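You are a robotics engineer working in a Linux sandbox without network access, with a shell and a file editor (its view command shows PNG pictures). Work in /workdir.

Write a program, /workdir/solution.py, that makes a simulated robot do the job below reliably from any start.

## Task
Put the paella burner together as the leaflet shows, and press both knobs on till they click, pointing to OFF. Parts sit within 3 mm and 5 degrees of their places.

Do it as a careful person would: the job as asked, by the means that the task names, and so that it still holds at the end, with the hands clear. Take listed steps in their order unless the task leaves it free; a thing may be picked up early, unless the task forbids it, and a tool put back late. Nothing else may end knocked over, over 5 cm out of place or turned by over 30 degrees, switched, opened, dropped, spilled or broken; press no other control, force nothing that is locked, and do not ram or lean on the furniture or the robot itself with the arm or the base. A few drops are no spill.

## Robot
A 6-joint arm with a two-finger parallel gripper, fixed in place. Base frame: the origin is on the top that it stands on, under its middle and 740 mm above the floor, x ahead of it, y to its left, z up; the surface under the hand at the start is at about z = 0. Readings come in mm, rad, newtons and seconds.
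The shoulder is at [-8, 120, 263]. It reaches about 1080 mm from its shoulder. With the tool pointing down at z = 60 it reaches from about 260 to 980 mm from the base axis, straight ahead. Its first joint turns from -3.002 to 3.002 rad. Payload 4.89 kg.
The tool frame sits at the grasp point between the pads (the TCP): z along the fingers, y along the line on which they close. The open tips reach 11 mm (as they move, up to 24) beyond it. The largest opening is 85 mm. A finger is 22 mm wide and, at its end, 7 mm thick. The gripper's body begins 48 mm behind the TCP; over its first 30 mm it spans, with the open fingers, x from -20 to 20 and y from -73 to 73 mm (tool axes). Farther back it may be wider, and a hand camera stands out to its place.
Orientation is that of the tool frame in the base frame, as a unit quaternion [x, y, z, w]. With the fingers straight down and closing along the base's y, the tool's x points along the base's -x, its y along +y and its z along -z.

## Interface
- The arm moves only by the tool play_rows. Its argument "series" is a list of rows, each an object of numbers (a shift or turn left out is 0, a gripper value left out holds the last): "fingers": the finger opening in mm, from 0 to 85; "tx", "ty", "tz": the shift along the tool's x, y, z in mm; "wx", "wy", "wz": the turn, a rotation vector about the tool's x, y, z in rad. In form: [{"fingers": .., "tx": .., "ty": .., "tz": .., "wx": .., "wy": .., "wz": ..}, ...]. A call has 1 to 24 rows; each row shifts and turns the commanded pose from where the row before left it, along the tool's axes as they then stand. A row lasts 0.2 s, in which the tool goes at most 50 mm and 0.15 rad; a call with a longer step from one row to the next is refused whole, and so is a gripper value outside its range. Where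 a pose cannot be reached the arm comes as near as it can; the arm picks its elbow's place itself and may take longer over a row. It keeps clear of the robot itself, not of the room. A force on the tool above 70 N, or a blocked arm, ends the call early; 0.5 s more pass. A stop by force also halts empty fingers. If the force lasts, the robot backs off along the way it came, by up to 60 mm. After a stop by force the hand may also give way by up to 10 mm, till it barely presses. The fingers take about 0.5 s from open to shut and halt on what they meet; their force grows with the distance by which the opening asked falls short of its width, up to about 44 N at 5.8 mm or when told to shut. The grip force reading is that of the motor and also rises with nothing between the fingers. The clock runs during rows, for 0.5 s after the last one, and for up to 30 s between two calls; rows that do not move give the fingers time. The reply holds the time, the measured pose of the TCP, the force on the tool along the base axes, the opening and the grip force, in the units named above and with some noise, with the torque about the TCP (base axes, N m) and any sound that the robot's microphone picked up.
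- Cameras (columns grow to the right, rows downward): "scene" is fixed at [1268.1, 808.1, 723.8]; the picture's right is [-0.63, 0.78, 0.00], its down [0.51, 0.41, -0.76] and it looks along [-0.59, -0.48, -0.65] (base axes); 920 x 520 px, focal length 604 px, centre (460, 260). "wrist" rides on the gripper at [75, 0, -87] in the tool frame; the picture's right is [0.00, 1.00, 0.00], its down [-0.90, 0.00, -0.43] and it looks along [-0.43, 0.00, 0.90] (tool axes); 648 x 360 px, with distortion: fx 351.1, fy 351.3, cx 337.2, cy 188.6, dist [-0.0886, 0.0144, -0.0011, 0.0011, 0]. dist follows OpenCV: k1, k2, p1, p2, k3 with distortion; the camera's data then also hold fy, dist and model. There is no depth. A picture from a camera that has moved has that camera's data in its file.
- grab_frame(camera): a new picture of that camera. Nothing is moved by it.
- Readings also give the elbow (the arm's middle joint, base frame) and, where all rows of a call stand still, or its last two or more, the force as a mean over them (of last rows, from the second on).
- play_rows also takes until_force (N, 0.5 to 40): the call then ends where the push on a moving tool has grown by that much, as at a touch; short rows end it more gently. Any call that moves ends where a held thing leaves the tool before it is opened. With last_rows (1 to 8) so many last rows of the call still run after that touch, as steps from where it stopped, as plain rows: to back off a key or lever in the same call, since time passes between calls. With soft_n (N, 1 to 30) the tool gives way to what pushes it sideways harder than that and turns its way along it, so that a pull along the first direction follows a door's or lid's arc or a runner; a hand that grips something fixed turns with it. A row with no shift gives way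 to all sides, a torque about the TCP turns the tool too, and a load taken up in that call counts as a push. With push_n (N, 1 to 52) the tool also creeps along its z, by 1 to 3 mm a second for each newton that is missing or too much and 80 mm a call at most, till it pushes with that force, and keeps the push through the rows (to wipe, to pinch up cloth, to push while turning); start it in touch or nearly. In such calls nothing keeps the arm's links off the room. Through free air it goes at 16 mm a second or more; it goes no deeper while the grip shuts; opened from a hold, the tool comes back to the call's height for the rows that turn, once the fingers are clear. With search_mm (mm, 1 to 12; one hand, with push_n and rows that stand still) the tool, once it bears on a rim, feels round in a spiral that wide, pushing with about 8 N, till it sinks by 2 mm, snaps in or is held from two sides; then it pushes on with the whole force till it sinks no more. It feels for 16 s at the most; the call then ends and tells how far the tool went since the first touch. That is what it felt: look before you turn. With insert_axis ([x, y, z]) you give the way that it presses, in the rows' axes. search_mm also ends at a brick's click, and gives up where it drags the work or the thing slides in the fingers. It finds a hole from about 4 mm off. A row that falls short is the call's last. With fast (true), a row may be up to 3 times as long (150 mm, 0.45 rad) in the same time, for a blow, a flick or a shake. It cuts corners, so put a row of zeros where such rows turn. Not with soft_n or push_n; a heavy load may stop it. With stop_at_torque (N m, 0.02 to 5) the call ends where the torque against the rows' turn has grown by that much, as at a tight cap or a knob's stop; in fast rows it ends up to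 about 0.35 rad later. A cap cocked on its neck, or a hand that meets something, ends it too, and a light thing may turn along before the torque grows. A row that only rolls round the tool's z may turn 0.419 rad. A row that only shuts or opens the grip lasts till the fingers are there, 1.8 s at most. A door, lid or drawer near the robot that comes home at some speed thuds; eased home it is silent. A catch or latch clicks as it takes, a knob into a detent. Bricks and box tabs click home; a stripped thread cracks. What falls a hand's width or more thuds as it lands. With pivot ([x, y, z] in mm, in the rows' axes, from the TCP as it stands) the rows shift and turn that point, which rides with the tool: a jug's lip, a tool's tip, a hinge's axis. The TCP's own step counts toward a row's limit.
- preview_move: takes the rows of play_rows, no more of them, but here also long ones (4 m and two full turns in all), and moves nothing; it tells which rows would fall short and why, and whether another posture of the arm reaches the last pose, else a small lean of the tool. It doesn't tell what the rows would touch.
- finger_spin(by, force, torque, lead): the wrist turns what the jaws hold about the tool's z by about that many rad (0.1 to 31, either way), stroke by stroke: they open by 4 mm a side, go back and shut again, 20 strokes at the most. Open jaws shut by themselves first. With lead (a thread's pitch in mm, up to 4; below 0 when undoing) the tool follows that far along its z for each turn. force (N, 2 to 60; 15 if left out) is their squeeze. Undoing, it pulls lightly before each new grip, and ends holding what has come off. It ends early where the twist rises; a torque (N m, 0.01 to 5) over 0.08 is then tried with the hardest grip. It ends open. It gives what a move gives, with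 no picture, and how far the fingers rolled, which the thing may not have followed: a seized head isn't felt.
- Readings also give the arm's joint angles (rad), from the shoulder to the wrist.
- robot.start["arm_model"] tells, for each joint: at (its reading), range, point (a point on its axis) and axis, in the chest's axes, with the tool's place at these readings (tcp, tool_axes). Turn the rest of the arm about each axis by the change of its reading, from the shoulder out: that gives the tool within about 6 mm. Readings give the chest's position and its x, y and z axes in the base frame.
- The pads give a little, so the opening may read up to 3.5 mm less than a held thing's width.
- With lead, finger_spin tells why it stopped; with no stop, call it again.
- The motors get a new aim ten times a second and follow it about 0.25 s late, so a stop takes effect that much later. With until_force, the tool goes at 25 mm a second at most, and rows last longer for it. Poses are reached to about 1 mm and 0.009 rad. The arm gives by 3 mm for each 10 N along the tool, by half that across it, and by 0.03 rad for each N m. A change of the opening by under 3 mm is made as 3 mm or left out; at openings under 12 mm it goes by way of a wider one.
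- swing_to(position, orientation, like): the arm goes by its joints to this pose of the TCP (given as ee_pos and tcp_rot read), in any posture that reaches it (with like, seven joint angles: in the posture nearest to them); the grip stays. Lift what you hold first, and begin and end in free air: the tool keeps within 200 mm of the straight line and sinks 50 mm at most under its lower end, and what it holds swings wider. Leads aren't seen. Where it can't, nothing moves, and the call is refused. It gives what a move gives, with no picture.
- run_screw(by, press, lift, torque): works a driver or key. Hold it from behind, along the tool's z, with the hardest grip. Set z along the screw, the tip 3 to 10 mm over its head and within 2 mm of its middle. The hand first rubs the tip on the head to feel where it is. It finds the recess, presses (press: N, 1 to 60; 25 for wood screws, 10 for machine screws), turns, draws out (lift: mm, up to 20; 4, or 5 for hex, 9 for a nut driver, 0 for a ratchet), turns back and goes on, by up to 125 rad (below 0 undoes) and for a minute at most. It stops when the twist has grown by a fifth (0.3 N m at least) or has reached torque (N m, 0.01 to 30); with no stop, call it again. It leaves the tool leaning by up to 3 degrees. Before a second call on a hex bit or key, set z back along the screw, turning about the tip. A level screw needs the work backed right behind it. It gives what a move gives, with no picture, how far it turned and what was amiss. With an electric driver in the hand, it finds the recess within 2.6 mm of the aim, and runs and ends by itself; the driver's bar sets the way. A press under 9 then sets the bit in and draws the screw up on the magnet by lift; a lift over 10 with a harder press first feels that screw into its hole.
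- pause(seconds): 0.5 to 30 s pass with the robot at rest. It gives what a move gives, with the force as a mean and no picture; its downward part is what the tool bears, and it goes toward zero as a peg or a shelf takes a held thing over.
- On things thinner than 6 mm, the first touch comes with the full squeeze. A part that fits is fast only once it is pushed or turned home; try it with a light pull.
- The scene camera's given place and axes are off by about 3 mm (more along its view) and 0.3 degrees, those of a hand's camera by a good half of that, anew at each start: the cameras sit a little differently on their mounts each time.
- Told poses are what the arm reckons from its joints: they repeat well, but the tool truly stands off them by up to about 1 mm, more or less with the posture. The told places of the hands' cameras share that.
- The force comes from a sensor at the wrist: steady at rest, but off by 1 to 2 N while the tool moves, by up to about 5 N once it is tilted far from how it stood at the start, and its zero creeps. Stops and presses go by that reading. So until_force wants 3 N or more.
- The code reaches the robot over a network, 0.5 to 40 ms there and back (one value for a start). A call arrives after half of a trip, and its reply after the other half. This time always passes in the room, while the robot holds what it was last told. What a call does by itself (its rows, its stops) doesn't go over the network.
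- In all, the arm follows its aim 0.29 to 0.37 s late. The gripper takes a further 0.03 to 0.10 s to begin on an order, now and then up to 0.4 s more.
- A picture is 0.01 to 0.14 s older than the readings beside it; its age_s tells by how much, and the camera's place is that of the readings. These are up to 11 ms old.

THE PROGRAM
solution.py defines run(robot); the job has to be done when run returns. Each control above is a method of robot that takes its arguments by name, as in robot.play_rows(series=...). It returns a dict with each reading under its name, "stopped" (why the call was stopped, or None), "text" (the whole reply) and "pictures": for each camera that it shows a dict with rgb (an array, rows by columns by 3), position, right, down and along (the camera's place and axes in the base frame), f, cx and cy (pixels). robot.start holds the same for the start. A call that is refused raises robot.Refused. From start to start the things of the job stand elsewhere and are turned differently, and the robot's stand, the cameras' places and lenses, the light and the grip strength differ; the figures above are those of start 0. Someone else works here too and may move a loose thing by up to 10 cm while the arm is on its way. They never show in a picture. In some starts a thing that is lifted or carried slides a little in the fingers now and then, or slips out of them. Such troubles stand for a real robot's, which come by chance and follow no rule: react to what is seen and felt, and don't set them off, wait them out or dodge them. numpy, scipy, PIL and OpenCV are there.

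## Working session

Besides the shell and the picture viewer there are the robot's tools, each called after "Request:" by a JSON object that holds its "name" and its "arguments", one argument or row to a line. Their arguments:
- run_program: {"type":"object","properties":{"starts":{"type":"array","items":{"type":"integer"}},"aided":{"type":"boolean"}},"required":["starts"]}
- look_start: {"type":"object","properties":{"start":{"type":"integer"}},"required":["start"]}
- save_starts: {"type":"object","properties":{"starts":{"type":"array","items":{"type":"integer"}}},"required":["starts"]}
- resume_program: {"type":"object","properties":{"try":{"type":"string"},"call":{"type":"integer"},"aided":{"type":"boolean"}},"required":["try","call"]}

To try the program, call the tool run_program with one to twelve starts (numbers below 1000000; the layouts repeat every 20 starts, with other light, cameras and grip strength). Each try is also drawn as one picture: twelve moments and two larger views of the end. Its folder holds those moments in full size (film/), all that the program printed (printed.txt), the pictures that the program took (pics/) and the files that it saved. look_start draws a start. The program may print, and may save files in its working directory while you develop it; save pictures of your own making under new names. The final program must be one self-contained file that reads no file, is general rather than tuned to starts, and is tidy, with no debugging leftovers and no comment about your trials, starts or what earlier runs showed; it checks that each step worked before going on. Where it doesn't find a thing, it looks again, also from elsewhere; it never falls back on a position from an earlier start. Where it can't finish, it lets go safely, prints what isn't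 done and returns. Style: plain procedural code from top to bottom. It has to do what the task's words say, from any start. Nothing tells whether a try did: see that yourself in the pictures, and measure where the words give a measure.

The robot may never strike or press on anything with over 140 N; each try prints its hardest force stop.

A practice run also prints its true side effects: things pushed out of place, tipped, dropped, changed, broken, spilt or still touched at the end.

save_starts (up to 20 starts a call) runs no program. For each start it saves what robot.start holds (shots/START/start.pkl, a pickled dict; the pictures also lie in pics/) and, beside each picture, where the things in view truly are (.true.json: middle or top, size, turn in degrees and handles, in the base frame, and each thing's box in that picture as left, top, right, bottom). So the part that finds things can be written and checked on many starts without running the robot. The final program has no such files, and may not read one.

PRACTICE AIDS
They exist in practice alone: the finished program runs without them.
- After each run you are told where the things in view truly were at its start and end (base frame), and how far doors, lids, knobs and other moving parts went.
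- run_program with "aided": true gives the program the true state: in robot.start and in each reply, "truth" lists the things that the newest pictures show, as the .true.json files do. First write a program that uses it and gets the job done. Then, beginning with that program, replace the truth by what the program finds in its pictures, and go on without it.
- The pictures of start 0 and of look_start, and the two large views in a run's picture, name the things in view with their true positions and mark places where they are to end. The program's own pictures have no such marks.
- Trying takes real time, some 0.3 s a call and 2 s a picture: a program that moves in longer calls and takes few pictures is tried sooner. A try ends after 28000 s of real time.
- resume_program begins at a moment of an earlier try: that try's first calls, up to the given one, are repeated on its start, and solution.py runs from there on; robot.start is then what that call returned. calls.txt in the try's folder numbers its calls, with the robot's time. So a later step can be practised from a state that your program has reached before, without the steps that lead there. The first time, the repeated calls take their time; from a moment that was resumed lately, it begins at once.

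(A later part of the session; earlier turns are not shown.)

```bash
cd /workdir && cat src/p1*.py src/p2*.py
```

```text
"""Assemble the paella burner: small ring, large ring, three pan supports, two knobs.

Parts are found by fitting solid models to the edges in calibrated pictures. Grips and
paths are checked against these models, parts are set in under force control, and each
step is confirmed by looking at the result. Units are mm, rad and N; poses are 4x4 matrices.
"""
from functools import lru_cache, partial

import cv2
import numpy as np
from scipy.ndimage import gaussian_filter1d
from scipy.spatial import ConvexHull, cKDTree
from scipy.spatial.transform import Rotation

# ---------------------------------------------------------------- geometry

X, Y, Z = np.eye(3)
DEG = np.pi / 180
norm = np.linalg.norm
inv = np.linalg.inv


def turn(vector):
    return Rotation.from_rotvec(vector).as_matrix()


def rotvec(matrix):
    return Rotation.from_matrix(matrix[:3, :3]).as_rotvec()


def pose(position=(0, 0, 0), rotation=np.eye(3)):
    T = np.eye(4)
    T[:3, :3], T[:3, 3] = rotation, position
    return T


def flat_pose(x, y, z, yaw):
    return pose((x, y, z), turn(Z * yaw))


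def apply(T, points):
    return np.asarray(points, float) @ T[:3, :3].T + T[:3, 3]


def raised(T, height):
    return pose(Z * height) @ T


def heading(vector):
    return np.arctan2(vector[1], vector[0])


def wrap(angle, period=2 * np.pi):
    return (angle + period / 2) % period - period / 2


def unit(vectors):
    return vectors / norm(vectors, axis=-1, keepdims=True)


def gap(A, B):
    """Distance and angle between two poses."""
    return norm(A[:3, 3] - B[:3, 3]), norm(rotvec(inv(A) @ B))


def blend(A, B, share):
    return pose(A[:3, 3] + share * (B[:3, 3] - A[:3, 3]), A[:3, :3] @ turn(share * rotvec(inv(A) @ B)))


# ---------------------------------------------------------------- models: lists of convex solids

def box(x0, x1, y0, y1, z0, z1):
    return np.array([(x, y, z) for x in (x0, x1) for y in (y0, y1) for z in (z0, z1)], float)


def bevelled(x0, x1, y0, y1, z0, z1, c):
    return np.vstack([box(x0, x1, y0 + c, y1 - c, z0 + c, z1 - c), box(x0 + c, x1 - c, y0, y1, z0 + c, z1 - c),
                      box(x0 + c, x1 - c, y0 + c, y1 - c, z0, z1)])


def circle(radius, count, phase=0.0):
    angles = (np.arange(count) + phase) * 2 * np.pi / count
    return radius * np.c_[np.cos(angles), np.sin(angles), np.zeros(count)]


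def rod(start, end, radius, sides=20):
    start, end = np.array(start, float), np.array(end, float)
    rim = circle(radius * (1 + (np.pi / sides) ** 2 / 3), sides) @ np.linalg.svd([end - start])[2][[1, 2, 0]]
    return np.vstack([start + rim, end + rim])


def upright(x, y, z0, z1, radius):
    return rod((x, y, z0), (x, y, z1), radius)


def solid(paint, *corners):
    corners = np.vstack(corners)
    return {"paint": paint, "corners": corners, "planes": np.unique(ConvexHull(corners).equations.round(5), axis=0)}


def placed(solids, T):
    back = inv(T)
    return [{"paint": s["paint"], "corners": apply(T, s["corners"]), "planes": s["planes"] @ back} for s in solids]


def skin(solids, spacing):
    """Points all over the surface of some solids."""
    points = []
    for s in solids:
        for a, b, c in s["corners"][ConvexHull(s["corners"]).simplices]:
            n = int(max(norm(b - a), norm(c - a), norm(c - b)) / spacing) + 1
            i, j = np.triu_indices(n + 1)
            points.append(a + np.outer(i / n, b - a) + np.outer(1 - j / n, c - a))
    points = np.vstack(points)
    return points[np.unique(np.round(points / spacing), axis=0, return_index=True)[1]]


def frame_solids():
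    """Origin on the table under the hub, x towards the valve plate and its OFF marks."""
    solids = [solid("black", upright(0, 0, 34, 55, 14)), solid("white", box(176.5, 247.2, -55.5, 55.5, 65, 66)),
              solid("black", rod((200, -70, 44), (200, 64, 44), 9)), solid("dull", rod((200, 64, 44), (200, 97, 44), 5))]
    for k in range(3):
        spoke = [bevelled(140, 160, -10, 10, 4, 85, 0.4), upright(150, 0, 0, 5, 10.3), box(0, 150 if k else 195, -3, 3, 36, 53)]
        spoke += [upright(r, 0, 52, 67, 8) for r in (55, 110) if k]
        solids += placed([solid("black", c) for c in spoke], flat_pose(0, 0, 0, k * 120 * DEG))
    for x, y in (SPIGOT["small ring"], SPIGOT["large ring"]):
        solids += [solid("brass", upright(x, y, 40, 67, 12)), solid("black", rod((x, y, 46), (190, y, 46), 5.9)),
                   solid("brass", upright(200, y, 65, 68, 7)), solid("brass", upright(200, y, 66, 80, 3)),
                   solid("dull", box(189, 211, y - 9, y + 9, 33, 60))]
    return solids


def ring_solids(name, pieces=48):
    """Origin at the level of the legs' tips; the axes are those of the frame when the ring is on it."""
    radius = RADIUS[name]
    section = circle(9.75, 16)[:, [0, 2, 1]] + (radius * (1 + (np.pi / pieces) ** 2 / 3), 0, 30)
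    piece = [solid("red", section, section @ turn(Z * 2 * np.pi / pieces).T)]
    solids = [placed(piece, flat_pose(0, 0, 0, 2 * np.pi * k / pieces))[0] for k in range(pieces)]
    return solids + [solid("dull", upright(x, y, 0, 23, r)) for (x, y, _), r in zip(PEGS[name], (8, 4, 4))]


def support_solids():
    """Origin in the middle of the shoulder, the peg down, the arm along x."""
    return [solid("black", bevelled(-8, 8, -8, 8, 0, 33.85, 1.4)),
            solid("black", bevelled(-6.1, 6.1, -6.1, 6.1, -22, 2, 0.5), box(-4.5, 4.5, -4.5, 4.5, -24, -23)),
            solid("black", bevelled(0, 41, -4.05, 4.05, 17.9, 33.85, 1), bevelled(82, 84.8, -4.05, 4.05, 25.7, 33.85, 1))]


def knob_solids():
    """Origin in the middle of the underside, the pointer along x."""
    pointer = np.array([(1.8, -4.25, 24.2), (1.8, 4.25, 24.2), (14.9, 0, 24.2)])
    return [solid("black", rod((0, 0, 0), (0, 0, 6), 15.85, 32)), solid("black", bevelled(-15.2, 15.2, -6.3, 6.3, 3, 24.2, 1.1)),
            solid("white", pointer, pointer + 0.1 * Z)]


def leaflet_solids():
    """Origin in the middle of the lower edge, y towards the wall."""
    return [solid("white", box(-210, 210, 0, 3, 0, 4), box(-210, 210, 141, 144, 263, 267)),
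            solid("dull", box(-210, 210, 3, 193, 0, 3), box(-210, 210, 141, 144, 258, 262))]


def wall_solids():
    """In the table's axes: the wall behind it, and a shelf on its brackets at either end."""
    shelf = [box(695, 1000, 172, 360, 682, 900), box(770, 805, 210, 360, 660, 682), box(770, 805, 335, 360, 540, 682)]
    return [solid("dull", c) for c in [box(-1000, 1000, 355, 356, 0, 900)] + shelf + [c * (-1, 1, 1) for c in shelf]]


RADIUS = {"small ring": 55.0, "large ring": 110.0}
SPIGOT = {"small ring": (46.1, 30.0), "large ring": (105.8, -30.0)}
PEGS = {name: np.vstack([(*SPIGOT[name], 0), circle(RADIUS[name], 3)[1:]]) for name in RADIUS}
PEGS.update({"support": np.array([(0.0, 0, -24)]), "knob": np.zeros((1, 3))})
FLAME_HOLES = {"small ring": 23, "large ring": 46}
SOLIDS = {"frame": frame_solids(), "small ring": ring_solids("small ring"), "large ring": ring_solids("large ring"),
          "support": support_solids(), "knob": knob_solids(), "leaflet": leaflet_solids(),
          "holder": [solid("wood", box(-50, 50, -68, 68, 0, 30)), solid("wood", box(42, 50, -68, 68, 30, 54))]
          + [solid("hole", box(-36.7, -23.3, y - 6.7, y + 6.7, 29, 30.05)) for y in (-45, 0, 45)],
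          "rice box": [solid("dull", box(-62, 62, -38, 38, 0, 185))],
          "wall": wall_solids(),
          "stand": [solid("dull", box(-118, 152, -215, 143, 68, 101)), solid("dull", upright(0, 0, 0, 70, 105)),
                    solid("dull", upright(-88, -172, 100, 900, 36))]}
SPACING = {"leaflet": 12, "wall": 30, "stand": 10, "rice box": 10}
SKIN = {kind: skin(solids, SPACING.get(kind, 3)) for kind, solids in SOLIDS.items()}

# Where each kind of part belongs, in the frame's axes, and how deep it goes in.
SEATS = {"small ring": [pose((0, 0, 56))], "large ring": [pose((0, 0, 56))],
         "support": [flat_pose(*p[:2], 85, heading(-p)) for p in circle(150, 3)],
         "knob": [pose((200, y, 68)) for y in (-30, 30)]}
DEPTH = {"small ring": 11.0, "large ring": 11.0, "support": 24.0, "knob": 12.0}


def fingertip(opening):
    """How far the fingertips reach beyond the TCP."""
    return 10.5 + 0.93 * (np.sqrt(57.15 ** 2 - (opening / 2 - 4.9) ** 2) - 43.04)


def finger_solids(opening, swell=0.0):
    tip, face, s = fingertip(opening), opening / 2, swell
    finger = [solid("hand", box(-11 - s, 11 + s, face - s, face + 7 + s, tip - 38, tip + s)),
              solid("hand", box(-9 - s, 9 + s, face + 1, face + 13 + s, tip - 45, tip - 6 + s)),
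              solid("hand", box(-15 - s, 15 + s, face + 1 - s, face + 28 + s, tip - 52, tip - 38 + s),
                    box(-20, 20, 5, 64 + opening / 8.5 + s, -96, -62))]
    return finger + placed(finger, flat_pose(0, 0, 0, np.pi))


HAND_BODY = [solid("hand", c) for c in (box(-17, 17, -46, 46, -105, -48), rod((0, 0, -295), (0, 0, -103), 40, 10),
                                        box(-54, -30, -16, 16, -123, -85), box(63, 99, -16, 16, -120, -85),
                                        box(38, 70, -8, 8, -128, -104))]
CAMERA = pose((75, 0, -86.5), np.array([Y, unit(np.array([-0.9025, 0, -0.4307])), unit(np.array([-0.4307, 0, 0.9025]))]).T)

# ---------------------------------------------------------------- the arm

SHOULDER = np.array([60.0, 0.0, 263.0])
UPPER_ARM, FOREARM, WRIST_OFFSET, WRIST_LINK, HAND_LENGTH = 425.0, 392.2, 134.0, 100.0, 242.0
JOINT_MIN = np.array([-2.9, -1.6, 0.25, -1.1, 0.3, -2.98])
JOINT_MAX = np.array([2.9, 1.9, 2.78, 4.7, 2.84, 2.98])


def arm_at(q):
    """Tool pose and the line through the arm's joints, from the base out."""
    out, side = turn(Z * q[0]).T[:2]
    elbow = SHOULDER + UPPER_ARM * (np.sin(q[1]) * out + np.cos(q[1]) * Z)
    wrist = elbow + FOREARM * (np.sin(q[1] + q[2]) * out + np.cos(q[1] + q[2]) * Z)
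    pitch = q[1] + q[2] - q[3]
    link = np.cos(pitch) * out - np.sin(pitch) * Z
    z = np.cos(q[4]) * side - np.sin(q[4]) * (np.sin(pitch) * out + np.cos(pitch) * Z)
    x = -np.cos(q[5]) * link - np.sin(q[5]) * np.cross(z, link)
    hand = wrist + WRIST_OFFSET * side + WRIST_LINK * link
    line = [SHOULDER - 160 * Z, SHOULDER, SHOULDER + 138 * side, elbow + 138 * side, elbow, wrist,
            wrist + WRIST_OFFSET * side, hand]
    return pose(hand + HAND_LENGTH * z, np.c_[x, np.cross(z, x), z]), np.array(line)


def arm_solids(q):
    line = arm_at(q)[1]
    return [solid("hand", rod(a - 40 * unit(b - a), b + 40 * unit(b - a), radius, 8))
            for a, b, radius in zip(line, line[1:], (80, 70, 65, 65, 50, 50, 50))]


def joints_for(T):
    """Elbow-up joint angles for a tool pose, or None where it is out of reach."""
    x, z = T[:3, 0], T[:3, 2]
    hand = T[:3, 3] - HAND_LENGTH * z - SHOULDER
    if norm(hand[:2]) < WRIST_OFFSET + 40:
        return None
    base = wrap(heading(hand) - np.arcsin(WRIST_OFFSET / norm(hand[:2])))
    out, side = turn(Z * base).T[:2]
    pitch = np.arctan2(-z @ out, -z[2])
    link = np.cos(pitch) * out - np.sin(pitch) * Z
    a, b = (hand - WRIST_LINK * link) @ out, (hand - WRIST_LINK * link)[2]
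    elbow = np.arccos(np.clip((a * a + b * b - UPPER_ARM ** 2 - FOREARM ** 2) / (2 * UPPER_ARM * FOREARM), -1, 1))
    lift = np.arctan2(a, b) - np.arctan2(FOREARM * np.sin(elbow), UPPER_ARM + FOREARM * np.cos(elbow))
    q = np.array([base, lift, elbow, wrap(lift + elbow - pitch - 1.8) + 1.8, np.arccos(np.clip(z @ side, -1, 1)),
                  np.arctan2(-x @ np.cross(z, link), -x @ link)])
    return q if (q > JOINT_MIN - 0.06).all() and (q < JOINT_MAX + 0.06).all() else None


# ---------------------------------------------------------------- pictures

PAINTS = {"table": (180, 130, 70), "black": (40, 35, 35), "white": (200, 200, 200), "brass": (160, 110, 0),
          "red": (150, 35, 30), "wood": (150, 105, 55), "hole": (40, 35, 35), "dull": (np.nan,) * 3, "hand": (np.nan,) * 3}


def make_view(picture, hidden_by=()):
    """A picture with its camera's pose and lens, and the solids of the hand that stand in front of it."""
    axes = Rotation.from_matrix(np.c_[picture["right"], picture["down"], picture["along"]]).as_matrix()
    lens = np.array([[picture["f"], 0, picture["cx"]], [0, picture.get("fy", picture["f"]), picture["cy"]], [0, 0, 1]])
    return {"rgb": picture["rgb"], "T": pose(picture["position"], axes), "lens": lens,
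            "dist": np.array(picture.get("dist", np.zeros(5)), float), "hand": list(hidden_by), "maps": {}}


def project(view, points):
    p = apply(inv(view["T"]), points)
    x, y = np.clip(np.moveaxis(p[..., :2] / np.maximum(p[..., 2:], 1), -1, 0), -1.6, 1.6)
    k1, k2, p1, p2, k3 = view["dist"]
    r = x * x + y * y
    scale = 1 + r * (k1 + r * (k2 + r * k3))
    bent = np.stack([x * scale + 2 * p1 * x * y + p2 * (r + 2 * x * x), y * scale + p1 * (r + 2 * y * y) + 2 * p2 * x * y], -1)
    return np.where(p[..., 2:] > 1, bent * np.diag(view["lens"])[:2] + view["lens"][:2, 2], -1e3)


def rays(view, pixels):
    flat = cv2.undistortPoints(pixels.reshape(-1, 1, 2), view["lens"], view["dist"])[:, 0]
    return unit(np.c_[flat, np.ones(len(flat))] @ view["T"][:3, :3].T)


def in_picture(view, pixels, margin=4):
    return ((pixels > margin) & (pixels < np.array(view["rgb"].shape[1::-1]) - 1 - margin)).all(-1)


def sample(image, pixels, method=cv2.INTER_LINEAR):
    return cv2.remap(image, pixels.astype(np.float32), None, method)


def first_hit(solids, origin, directions):
    """For each ray, the number of the first solid that it meets (-1 for none) and how far that is."""
    far, which = np.full(len(directions), np.inf), np.full(len(directions), -1)
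    for k, s in enumerate(solids):
        middle = s["corners"].mean(0)
        near = np.flatnonzero(norm(middle - origin) ** 2 - (directions @ (middle - origin)) ** 2
                              < ((s["corners"] - middle) ** 2).sum(1).max())
        if len(near):
            slope = directions[near] @ s["planes"][:, :3].T + 1e-12
            t = -(s["planes"] @ np.r_[origin, 1]) / slope
            enter, leave = np.where(slope < 0, t, 0).max(1), np.where(slope > 0, t, np.inf).min(1)
            hit = (enter < leave) & (enter < far[near])
            far[near[hit]], which[near[hit]] = enter[hit], k
    return which, far


def in_sight(view, points, solids, slack=1.0):
    offset = points - view["T"][:3, 3]
    far = first_hit(solids + view["hand"], view["T"][:3, 3], unit(offset))[1]
    return (far > norm(offset, axis=1) - slack) & in_picture(view, project(view, points))


def uncovered(view, solids):
    """A picture that is 1 where neither the hand nor one of the solids is seen."""
    mask = np.ones(view["rgb"].shape[:2], np.float32)
    for s in list(solids) + view["hand"]:
        corners = s["corners"]
        points = np.vstack([a + np.linspace(0, 1, 9)[:, None, None] * (corners - a) for a in corners[::1 + len(corners) // 9]])
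        local = apply(inv(view["T"]), points.reshape(-1, 3))
        ahead = (np.abs(local[:, :2]) < 1.55 * local[:, 2:]).all(1)
        if ahead.sum() > 2:
            pixels = project(view, points.reshape(-1, 3)[ahead])
            cv2.fillConvexPoly(mask, cv2.convexHull(pixels.round().astype(np.int32)), 0)
    return cv2.erode(mask, np.ones((3, 3)))


def ramp(value, low, high):
    return np.clip((value - low) / (high - low), 0, 1)


def colour_maps(view):
    """How much each pixel looks like each material (-1 to 1), judged against the wood in the same picture."""
    if not view["maps"]:
        rgb = cv2.GaussianBlur(view["rgb"].astype(np.float32), (0, 0), 0.7)
        level = np.log(rgb + 8)
        redness, warmth, light = level[..., 0] - level[..., 1], level[..., 0] - level[..., 2], rgb[..., 0]
        wood = (warmth > 0.5) & (redness > 0.1) & (redness < 0.5) & (light > 50)
        usual = [np.median(m[wood]) for m in (redness, warmth, light)] if wood.sum() > 2000 else (0.28, 0.82, 140)
        redness, warmth = redness - usual[0], warmth - usual[1]
        span = 2 * int(np.clip(22 * view["lens"][0, 0] / view["T"][2, 3], 7, 70)) + 1
        around = cv2.morphologyEx(light, cv2.MORPH_CLOSE, np.ones((span, span)))
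        shade = light / np.clip(around, 0.6 * usual[2], 1.25 * usual[2])
        grey, lit = ramp(warmth, -0.25, -0.42), ramp(light / usual[2], 0.4, 0.6)
        red = ramp(redness, 0.25, 0.5) * ramp(light, 20, 40)
        maps = {"red": red, "white": grey * lit, "brass": ramp(warmth, 0.5, 1.1) * lit * (1 - red),
                "wood": (1 - grey) * ramp(np.abs(redness), 0.25, 0.15) * ramp(light / usual[2], 0.3, 0.45),
                "dark": ramp(shade - 0.2 * grey, 0.68, 0.48) * (1 - red),
                "edge": ramp(np.hypot(*np.gradient(cv2.GaussianBlur(level[..., 0], (0, 0), 1))), 0.015, 0.06),
                "dim": ramp(light / np.maximum(cv2.medianBlur(view["rgb"][..., 0].copy(), 151), 1), 1.0, 0.7)}
        view["maps"] = {name: (2 * m - 1).astype(np.float32) for name, m in maps.items()}
    return view["maps"]


# ---------------------------------------------------------------- coarse search

def marks(material, weight, points):
    """Template entries: the material is expected at these points, or not if the weight is negative."""
    return [(material, weight / len(points), p) for p in np.array(points, float)]


def grid(xs, ys, zs):
    return np.array([(x, y, z) for x in xs for y in ys for z in zs], float)


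def search(views, templates, area, cell, yaws, known=(), count=1, apart=30):
    """The best (score, template number, pose) of templates that stand somewhere in an area of the table."""
    reach = int(max(norm(p[:2]) for template in templates for _, _, p in template) / cell) + 2
    low = np.min(area, 0)[:2]
    nx, ny = ((np.max(area, 0)[:2] - low) / cell).astype(int) + 1
    floor = np.stack(np.meshgrid(low[0] + cell * np.arange(-reach, nx + reach), low[1] + cell * np.arange(-reach, ny + reach), 0.0), -1)[:, :, 0]
    masks = [uncovered(view, [s for s in known if s["paint"] not in ("wood", "hole")]) for view in views]
    layers = {}
    for material, z in {(m, 6 * round(p[2] / 6)) for template in templates for m, _, p in template}:
        total, weight = 0, 0
        for view, mask in zip(views, masks):
            pixels = project(view, floor + z * Z)
            total, weight = total + sample(colour_maps(view)[material] * mask, pixels), weight + sample(mask, pixels)
        layers[material, z] = cv2.GaussianBlur(total / np.maximum(weight, 1), (0, 0), 0.6)
    inside = cv2.fillConvexPoly(np.zeros((ny, nx), np.uint8), cv2.convexHull(((area[:, :2] - low) / cell).astype(np.int32)), 1)
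    found = []
    for number, template in enumerate(templates):
        best, best_yaw = np.full((ny, nx), -9, np.float32), np.zeros((ny, nx))
        for yaw in yaws:
            score = np.zeros((ny, nx), np.float32)
            shifts = np.round(np.array([p for _, _, p in template]) @ turn(Z * yaw).T / cell).astype(int) + reach
            for (material, weight, p), (i, j, _) in zip(template, shifts):
                cv2.scaleAdd(layers[material, 6 * round(p[2] / 6)][j:j + ny, i:i + nx], weight, score, score)
            best_yaw[score > best] = yaw
            best = np.maximum(best, score)
        best[inside == 0] = -9
        for _ in range(count):
            j, i = np.unravel_index(best.argmax(), best.shape)
            found.append((float(best[j, i]), number, flat_pose(low[0] + cell * i, low[1] + cell * j, 0, best_yaw[j, i])))
            cv2.circle(best, (int(i), int(j)), int(apart / cell), -9, -1)
    return sorted(found, key=lambda f: -f[0])


def every(degrees, span=360):
    return np.arange(0, span, degrees) * DEG


def around(point, reach):
    return circle(reach, 12) + (*point[:2], 0)


def border(x, y, z, step):
    """Points along a rectangle with half sides x and y."""
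    return np.vstack([grid(np.arange(-x, x + 1, step), (-y, y), [z]), grid((-x, x), np.arange(-y, y + 1, step), [z])])


# ---------------------------------------------------------------- fitting a model to edges

def outline(solids, others, view, step):
    """Points of the solids' contours that should show as edges, with their colour channel and polarity."""
    to_camera, points, along, owner = inv(view["T"]), [], [], []
    for k, s in enumerate(solids):
        local = apply(to_camera, s["corners"])
        if s["paint"] in ("dull", "wood") or local[:, 2].min() < 30:
            continue
        flat = local[:, :2] / local[:, 2:] * view["lens"][0, 0]
        a = cv2.convexHull(flat.astype(np.float32), returnPoints=False)[:, 0]
        b = np.roll(a, -1)
        ends = np.r_[0, np.cumsum(norm(flat[b] - flat[a], axis=1))]
        run = np.arange(step / 2, ends[-1], step)
        j = np.searchsorted(ends, run) - 1
        edge = s["corners"][b[j]] - s["corners"][a[j]]
        points.append(s["corners"][a[j]] + edge * ((run - ends[j]) / np.diff(ends)[j])[:, None])
        along.append(unit(edge))
        owner.append(np.full(len(j), k))
    if not points:
        return None
    points, along, owner = map(np.concatenate, (points, along, owner))
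    pixels = project(view, points)
    keep = in_picture(view, pixels)
    if keep.sum() < 5:
        return None
    points, along, owner, pixels = points[keep], along[keep], owner[keep], pixels[keep]
    normal = unit(project(view, points + 0.1 * along) - pixels)[:, ::-1] * (1, -1)
    scene = solids + others + view["hand"]
    colours = np.array([PAINTS[s["paint"]] for s in scene] + [PAINTS["table"]], float)
    probes = np.vstack([pixels + shift * normal for shift in (-2, -0.3, 0.5, 2.5)])
    deep, inner, outer, far = first_hit(scene, view["T"][:3, 3], rays(view, probes))[0].reshape(4, -1)
    contrast = np.nan_to_num(colours[outer] - colours[owner])
    channel = np.abs(contrast).argmax(1)
    contrast = contrast[np.arange(len(owner)), channel]
    keep = ((inner == owner) & (colours[deep] == colours[owner]).all(1) & (colours[far] == colours[outer]).all(1)
            & (np.abs(contrast) > 65))
    return [a[keep] for a in (points, pixels, normal, channel, np.sign(contrast))] if keep.sum() >= 5 else None


def edge_offsets(view, pixels, normal, channel, sign, reach):
    """How far along each normal the picture's edge lies, and whether there is one."""
    steps = np.arange(-reach - 1.5, reach + 1.51, 0.5)
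    line, rgb = pixels[:, None] + steps[:, None] * normal[:, None], view["rgb"].astype(np.float32)
    profile = sum(sample(rgb, line + side * normal[:, None, ::-1] * (1, -1), cv2.INTER_CUBIC) for side in (-1, 0, 1)) / 3
    rows = np.arange(len(pixels))
    slope = gaussian_filter1d(profile[rows, :, channel], 1.3, axis=1, order=1, mode="nearest") * 2 * sign[:, None]
    j = (slope * np.exp(-0.5 * (steps / (reach + 1)) ** 2))[:, 3:-3].argmax(1) + 3
    j = j + (slope[rows, j + 1] > slope[rows, j]) - (slope[rows, j - 1] > slope[rows, j])
    before, peak, after = slope[rows, j - 1], slope[rows, j], slope[rows, j + 1]
    offset = steps[j] + 0.25 * (before - after) / np.minimum(before - 2 * peak + after, -1e-6)
    return offset, (peak > 5) & (peak >= before) & (peak >= after)


REACHES = (8, 6, 4, 3, 2, 1.5)
LOOSE = np.array([8, 8, 8, 0.15, 0.15, 0.15])
ON_TABLE = np.array([8, 8, 0.3, 0.001, 0.001, 0.15])


def fit(kind, T, views, others=(), sigma=LOOSE, axes=None, reaches=REACHES, calibrate=False):
    """Move a model until its contours lie on the edges in the views.

    sigma tells how far it may shift and turn about the given axes (its own by default).
    Returns the pose, the share of the contour that is confirmed, and the camera's mounting error.
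    """
    axes = T if axes is None else axes
    state = np.zeros(13)
    stiffness = 1 / np.r_[sigma, [3, 3, 8, 0.005, 0.005, 0.005] if calibrate else np.full(6, 1e-9), 0.3] ** 2
    result, mount, share = T, np.eye(4), 0.0
    for reach in reaches:
        solids, slopes, errors, expected = placed(SOLIDS[kind], result), [], [], 0
        for view in views:
            view = dict(view, T=view["T"] @ mount)
            contour = outline(solids, list(others), view, 2.5)
            if contour is None:
                continue
            points, pixels, normal, _, sign = contour
            offset, seen = edge_offsets(view, *contour[1:], reach)
            g = np.stack([((project(view, points + 0.05 * e) - pixels) * normal).sum(1) / 0.05 for e in (X, Y, Z)], 1)
            columns = [side * v @ A[:3, :3] for side, A in ((1, axes), (-1, view["T"])) for v in (g, np.cross(points - A[:3, 3], g))]
            slopes.append(np.column_stack(columns + [sign])[seen])
            errors.append((state[12] * sign - offset)[seen])
            expected += len(points)
        if sum(map(len, errors)) < 15:
            return T, 0.0, mount
        slopes, errors, step = np.vstack(slopes), np.concatenate(errors), np.zeros(13)
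        for _ in range(6):
            weights = 1 / (1 + ((errors + slopes @ step) / (0.22 * reach)) ** 2)
            step = -np.linalg.solve(slopes.T @ (weights[:, None] * slopes) + np.diag(stiffness),
                                    slopes.T @ (weights * errors) + stiffness * state)
        share = float((np.abs(errors + slopes @ step) < 0.8).sum() / expected)
        state += step
        result = axes @ pose(state[:3], turn(state[3:6])) @ inv(axes) @ T
        mount = pose(state[6:9], turn(state[9:12]))
    return result, share, mount
```

```bash
cd /workdir && cat src/p3*.py
```

```text
# ---------------------------------------------------------------- clearance

ROOMY = 25.0
BULKY = ("leaflet", "wall", "stand", "rice box")


def solids_of(job, without=()):
    """The solids that may hide something on the table."""
    things = [t for t in job["things"] if t["kind"] != "wall" and not any(t is w for w in without)]
    return [s for thing in things for s in placed(SOLIDS[thing["kind"]], thing["T"])]


def obstacles(job, without=None):
    """Surface points of what stands on the table, sorted along x, with a wider margin for what is coarsely known."""
    things = [t for t in job["things"] if t is not without]
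    fine, bulky = (np.vstack([apply(t["T"], SKIN[t["kind"]]) for t in things if (t["kind"] in BULKY) == big]) for big in (False, True))
    points = np.vstack([np.c_[fine, np.zeros(len(fine))], np.c_[bulky, np.full(len(bulky), 7.0)]])
    return {"points": points[points[:, 0].argsort()], "for arm": np.vstack([fine[::40], bulky[::3]]),
            "fine": cKDTree(fine), "bulky": cKDTree(bulky)}


def from_segment(points, a, b):
    offsets = points - a
    offsets -= np.clip(offsets @ (b - a) / ((b - a) @ (b - a)), 0, 1)[:, None] * (b - a)
    return np.sqrt(np.einsum("ij,ij->i", offsets, offsets).min())


@lru_cache(maxsize=None)
def hand_solids(opening):
    return finger_solids(opening) + HAND_BODY


def clearance(room, T, opening, load=None):
    """The least gap left by hand, arm and load (points in the tool's axes) at a tool pose; negative if out of reach."""
    q = joints_for(T)
    if q is None:
        return -100.0
    hand, line = hand_solids(round(opening)), arm_at(q)[1]
    corners = apply(T, np.vstack([s["corners"] for s in hand]))
    gaps = [ROOMY, corners[:, 2].min() + 1, line[5:, 2].min() - 70, 400 * np.r_[q - JOINT_MIN, JOINT_MAX - q].min()]
    low, high = corners.min(0) - ROOMY, corners.max(0) + ROOMY
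    near = room["points"][slice(*np.searchsorted(room["points"][:, 0], (low[0], high[0])))]
    near = near[(near[:, 1] > low[1]) & (near[:, 1] < high[1]) & (near[:, 2] > low[2])]
    if len(near):
        local = apply(inv(T), near[:, :3]).T
        gaps += [((s["planes"][:, :3] @ local + s["planes"][:, 3:]).max(0) - near[:, 3]).min() for s in hand]
    if load is not None:
        carried = apply(T, load)
        gaps += [room["fine"].query(carried, distance_upper_bound=ROOMY)[0].min() - 1,
                 room["bulky"].query(carried, distance_upper_bound=ROOMY)[0].min() - 7, carried[:, 2].min() + 6]
        corners = np.vstack([corners, carried])
    if min(gaps) > 0:
        gaps += [from_segment(corners, line[k], line[k + 1]) - radius for k, radius in ((0, 85), (1, 75), (2, 70), (4, 58))]
        gaps += [from_segment(room["for arm"], line[k], line[k + 1]) - radius for k, radius in ((2, 66), (3, 82), (4, 62), (5, 68), (6, 64))]
    return min(gaps)


def straight(A, B, step=25.0):
    distance, angle = gap(A, B)
    count = int(max(distance / step, angle / (0.004 * step))) + 1
    return [blend(A, B, k / count) for k in range(1, count + 1)]


def ways_across(A, B):
    """Two ways on which the tool turns as it would by the joints: along the straight line, and along the joints' arc."""
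    a, b = joints_for(A), joints_for(B)
    count = int(max(np.abs(b - a).max() / 0.12, gap(A, B)[0] / 30)) + 1
    shares = np.arange(1, count + 1) / count
    arc = [arm_at(a + (b - a) * share)[0] for share in shares]
    line = [pose(blend(A, B, share)[:3, 3], P[:3, :3]) for share, P in zip(shares, arc)]
    joints = [a] + [joints_for(P) for P in line]
    return [line, arc] if all(q is not None for q in joints) and np.abs(np.diff(joints, axis=0)).max() < 0.3 else [arc]


def way_up(room, T, height, opening, load):
    """Poses from T up to a height: straight up or, where that is barred, with a step aside first."""
    needed = np.clip(clearance(room, T, opening, load) - 1, -15, 6)
    for aside in np.vstack([np.zeros(3)] + [circle(reach, 8) for reach in (30, 60, 110)]):
        low, high = pose(aside) @ T, pose(aside + Z * max(height - T[2, 3], 0)) @ T
        if clearance(room, high, opening, load) > 4:
            way = straight(T, low, 12) + straight(low, high, 15)
            if all(clearance(room, P, opening, load) >= needed for P in way):
                return way
    return None


def free_way(room, A, B, opening, load):
    needed = np.clip(min(clearance(room, P, opening, load) for P in (A, B)) - 1, 3, 18)
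    return next((way for way in ways_across(A, B) if all(clearance(room, P, opening, load) >= needed for P in way)), None)


def plan_way(room, start, goal, opening, load=None):
    """Free legs from start to goal, over the lowest height that leaves room; failing that, with a detour."""
    lower, ends = min(start[2, 3], goal[2, 3]), []
    for height in [max(lower, 125)] + [h for h in (150, 175, 210, 260, 320, 380, 440) if h > lower]:
        up, down = way_up(room, start, height, opening, load), way_up(room, goal, height, opening, load)
        if up and down:
            ends.append((up, down[-1], down[-2::-1] + [goal]))
            across = free_way(room, up[-1], down[-1], opening, load)
            if across:
                return [up, across, ends[-1][2]]
    chance = np.random.default_rng(0)
    for k in range(200 if ends else 0):
        up, above, down = ends[k % len(ends)]
        arc = ways_across(up[-1], above)[-1]
        via = pose(chance.normal(0, 60 + k, 3)) @ arc[chance.integers(len(arc))]
        first = via[2, 3] < 520 and clearance(room, via, opening, load) > 18 and free_way(room, up[-1], via, opening, load)
        second = first and free_way(room, via, above, opening, load)
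        if second:
            return [up, first, second, down]
    return None


# ---------------------------------------------------------------- moving

def note(job, reply):
    """Take in the readings of a reply. A held part goes along with the tool, unless the fingers have lost it."""
    job["tool"] = pose(reply["ee_pos"], Rotation.from_quat(reply["tcp_rot"]).as_matrix())
    job["joints"] = np.delete(reply["joint angles"], 2)
    job["opening"] = reply["grip_width"]
    job["snaps"] += "snap" in str(reply.get("heard"))
    if reply.get("heard") or reply.get("stopped"): debug("      ~", reply["time"], reply.get("heard"), str(reply.get("stopped"))[:70], reply["wrist_force"])
    job["time"], job["reply"] = reply["time"], reply  # debug
    part = job["held"]
    if part is not None:
        part["T"] = job["tool"] @ part["in hand"]
        if job["opening"] < 4 or "left the tool" in str(reply.get("stopped")):
            job["held"] = None
    return reply


def rest(job, seconds=0.5):
    """Wait, and return the mean force on the tool."""
    return np.array(note(job, job["robot"].pause(seconds=seconds))["mean force"])


def paced(poses, pace):
    """Resample a path into rows of at most pace mm that start and end gently."""
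    lengths = [max(d / pace, a / min(0.0045 * pace, 0.14), 1e-6) for d, a in map(gap, poses, poses[1:])]
    ends = np.r_[0, np.cumsum(lengths)]
    count = int(ends[-1]) + 1
    speeds = np.r_[0.35, 0.7, np.ones(count - 2), 0.65, 0.3] if count > 2 else np.array([0.4, 1, 0.6] if count > 1 else [1.0])
    reached = np.cumsum(speeds) / speeds.sum() * ends[-1]
    legs = np.minimum(np.searchsorted(ends, reached), len(lengths)) - 1
    return [blend(poses[k], poses[k + 1], (s - ends[k]) / lengths[k]) for k, s in zip(legs, reached)]


def play(job, rows, **options):
    """Play some rows. The aim, from which the next rows start, is the measured pose after a stop."""
    stopped = note(job, job["robot"].play_rows(series=rows, **options))["stopped"]
    if stopped:
        job["aim"] = job["tool"]
    return stopped


def follow(job, legs, pace=45.0, **options):
    """Move along some lists of poses. Returns whether the move ran to its end."""
    poses = [job["aim"]]
    for leg in legs:
        if max(gap(poses[-1], P)[0] + 100 * gap(poses[-1], P)[1] for P in leg) > 0.05:
            poses += paced([poses[-1]] + leg, pace)
    steps = [inv(A) @ B for A, B in zip(poses, poses[1:])]
    rows = [dict(zip(("tx", "ty", "tz", "wx", "wy", "wz"), map(float, np.r_[S[:3, 3], rotvec(S)]))) for S in steps]
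    for first in range(0, len(rows), 24):
        job["aim"] = poses[min(first + 24, len(rows))]
        if play(job, rows[first:first + 24], **options):
            return False
        if gap(job["aim"], job["tool"])[0] > 30:
            debug("      ~ fell short", job["aim"], job["tool"])
            rest(job)
            job["aim"] = job["tool"]
            return False
    return True


def glide(job, goal, pace=20.0, **options):
    return follow(job, [[goal]], pace, **options)


def set_fingers(job, opening):
    play(job, [{"fingers": float(opening)}])
    rest(job)


def load_of(job):
    held = job["held"]
    return None if held is None else apply(held["in hand"], SKIN[held["kind"]][::3])


def travel(job, goal):
    """Go to a pose through free air. Returns whether the hand got there."""
    load = load_of(job)
    way = plan_way(obstacles(job, job["held"]), job["aim"], goal, job["opening"], load)
    if way is None: debug("      ~ no way", job["aim"], goal)
    return way is not None and follow(job, way, 45 if load is None else 32)


# ---------------------------------------------------------------- looking

def look(job):
    """A picture from the hand's camera, taken at rest. The aim is drawn towards where the tool has settled."""
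    rest(job)
    distance, angle = gap(job["aim"], job["tool"])
    job["aim"] = blend(job["aim"], job["tool"], np.clip(max(distance / 2, angle / 0.02), 0.35, 1))
    picture = job["robot"].grab_frame(camera="wrist")["pictures"]["wrist"]
    view = make_view(picture, placed(finger_solids(job["opening"], 1.2), job["tool"]) + arm_solids(job["joints"])[:4])
    return dict(view, T=view["T"] @ job["mount"])


def look_from_afar(job):
    picture = job["robot"].grab_frame(camera="scene")["pictures"]["scene"]
    view = make_view(picture, placed(hand_solids(round(job["opening"])), job["tool"]) + arm_solids(job["joints"]))
    return dict(view, T=view["T"] @ job["scene mount"])


def vantage(target, distance, bearing, slant):
    """The tool pose that shows a target above the fingers, along a line that is slant off the vertical."""
    axes = turn(Z * bearing) @ turn(-Y * (slant - 17 * DEG)) @ np.diag([-1.0, 1, -1])
    return pose(target - axes @ apply(CAMERA, distance * unit(np.array([0, -0.15, 1]))), axes)


def look_at(job, target, distance, slant, earlier=(), bearings=()):
    """Picture a target from about this distance and slant, from another side than in the earlier views."""
    room, options = obstacles(job, job["held"]), []
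    for stretch in (1, 1.25, 1.6, 0.8):
        for lean in (0, -12, 12, 24, -24):
            for way in every(20):
                T = vantage(target, distance * stretch, way, slant + lean * DEG)
                q = joints_for(T)
                if q is not None and T[2, 3] > 100:
                    sight = unit(apply(T, CAMERA[:3, 3]) - target)
                    alike = sum(max(0, 0.55 - norm(sight - unit(v["T"][:3, 3] - target))) for v in earlier)
                    off = min((abs(wrap(way - bearing)) for bearing in bearings), default=0)
                    options.append((3 * abs(stretch - 1) + abs(lean) / 20 + 6 * alike + 1.5 * off + 0.2 * norm(q - job["joints"]), T, q))
    barred = []
    for _, T, q in sorted(options, key=lambda o: o[0]):
        if len(barred) < 6 and all(norm(q[:3] - b[:3]) > 0.2 for b in barred) and clearance(room, T, job["opening"], load_of(job)) > 18:
            if travel(job, T):
                if job["held"] is None and job["opening"] < 75 and clearance(room, T, 85) > 8:
                    set_fingers(job, 85)
                return [look(job)]
            barred.append(q)
    return []
```

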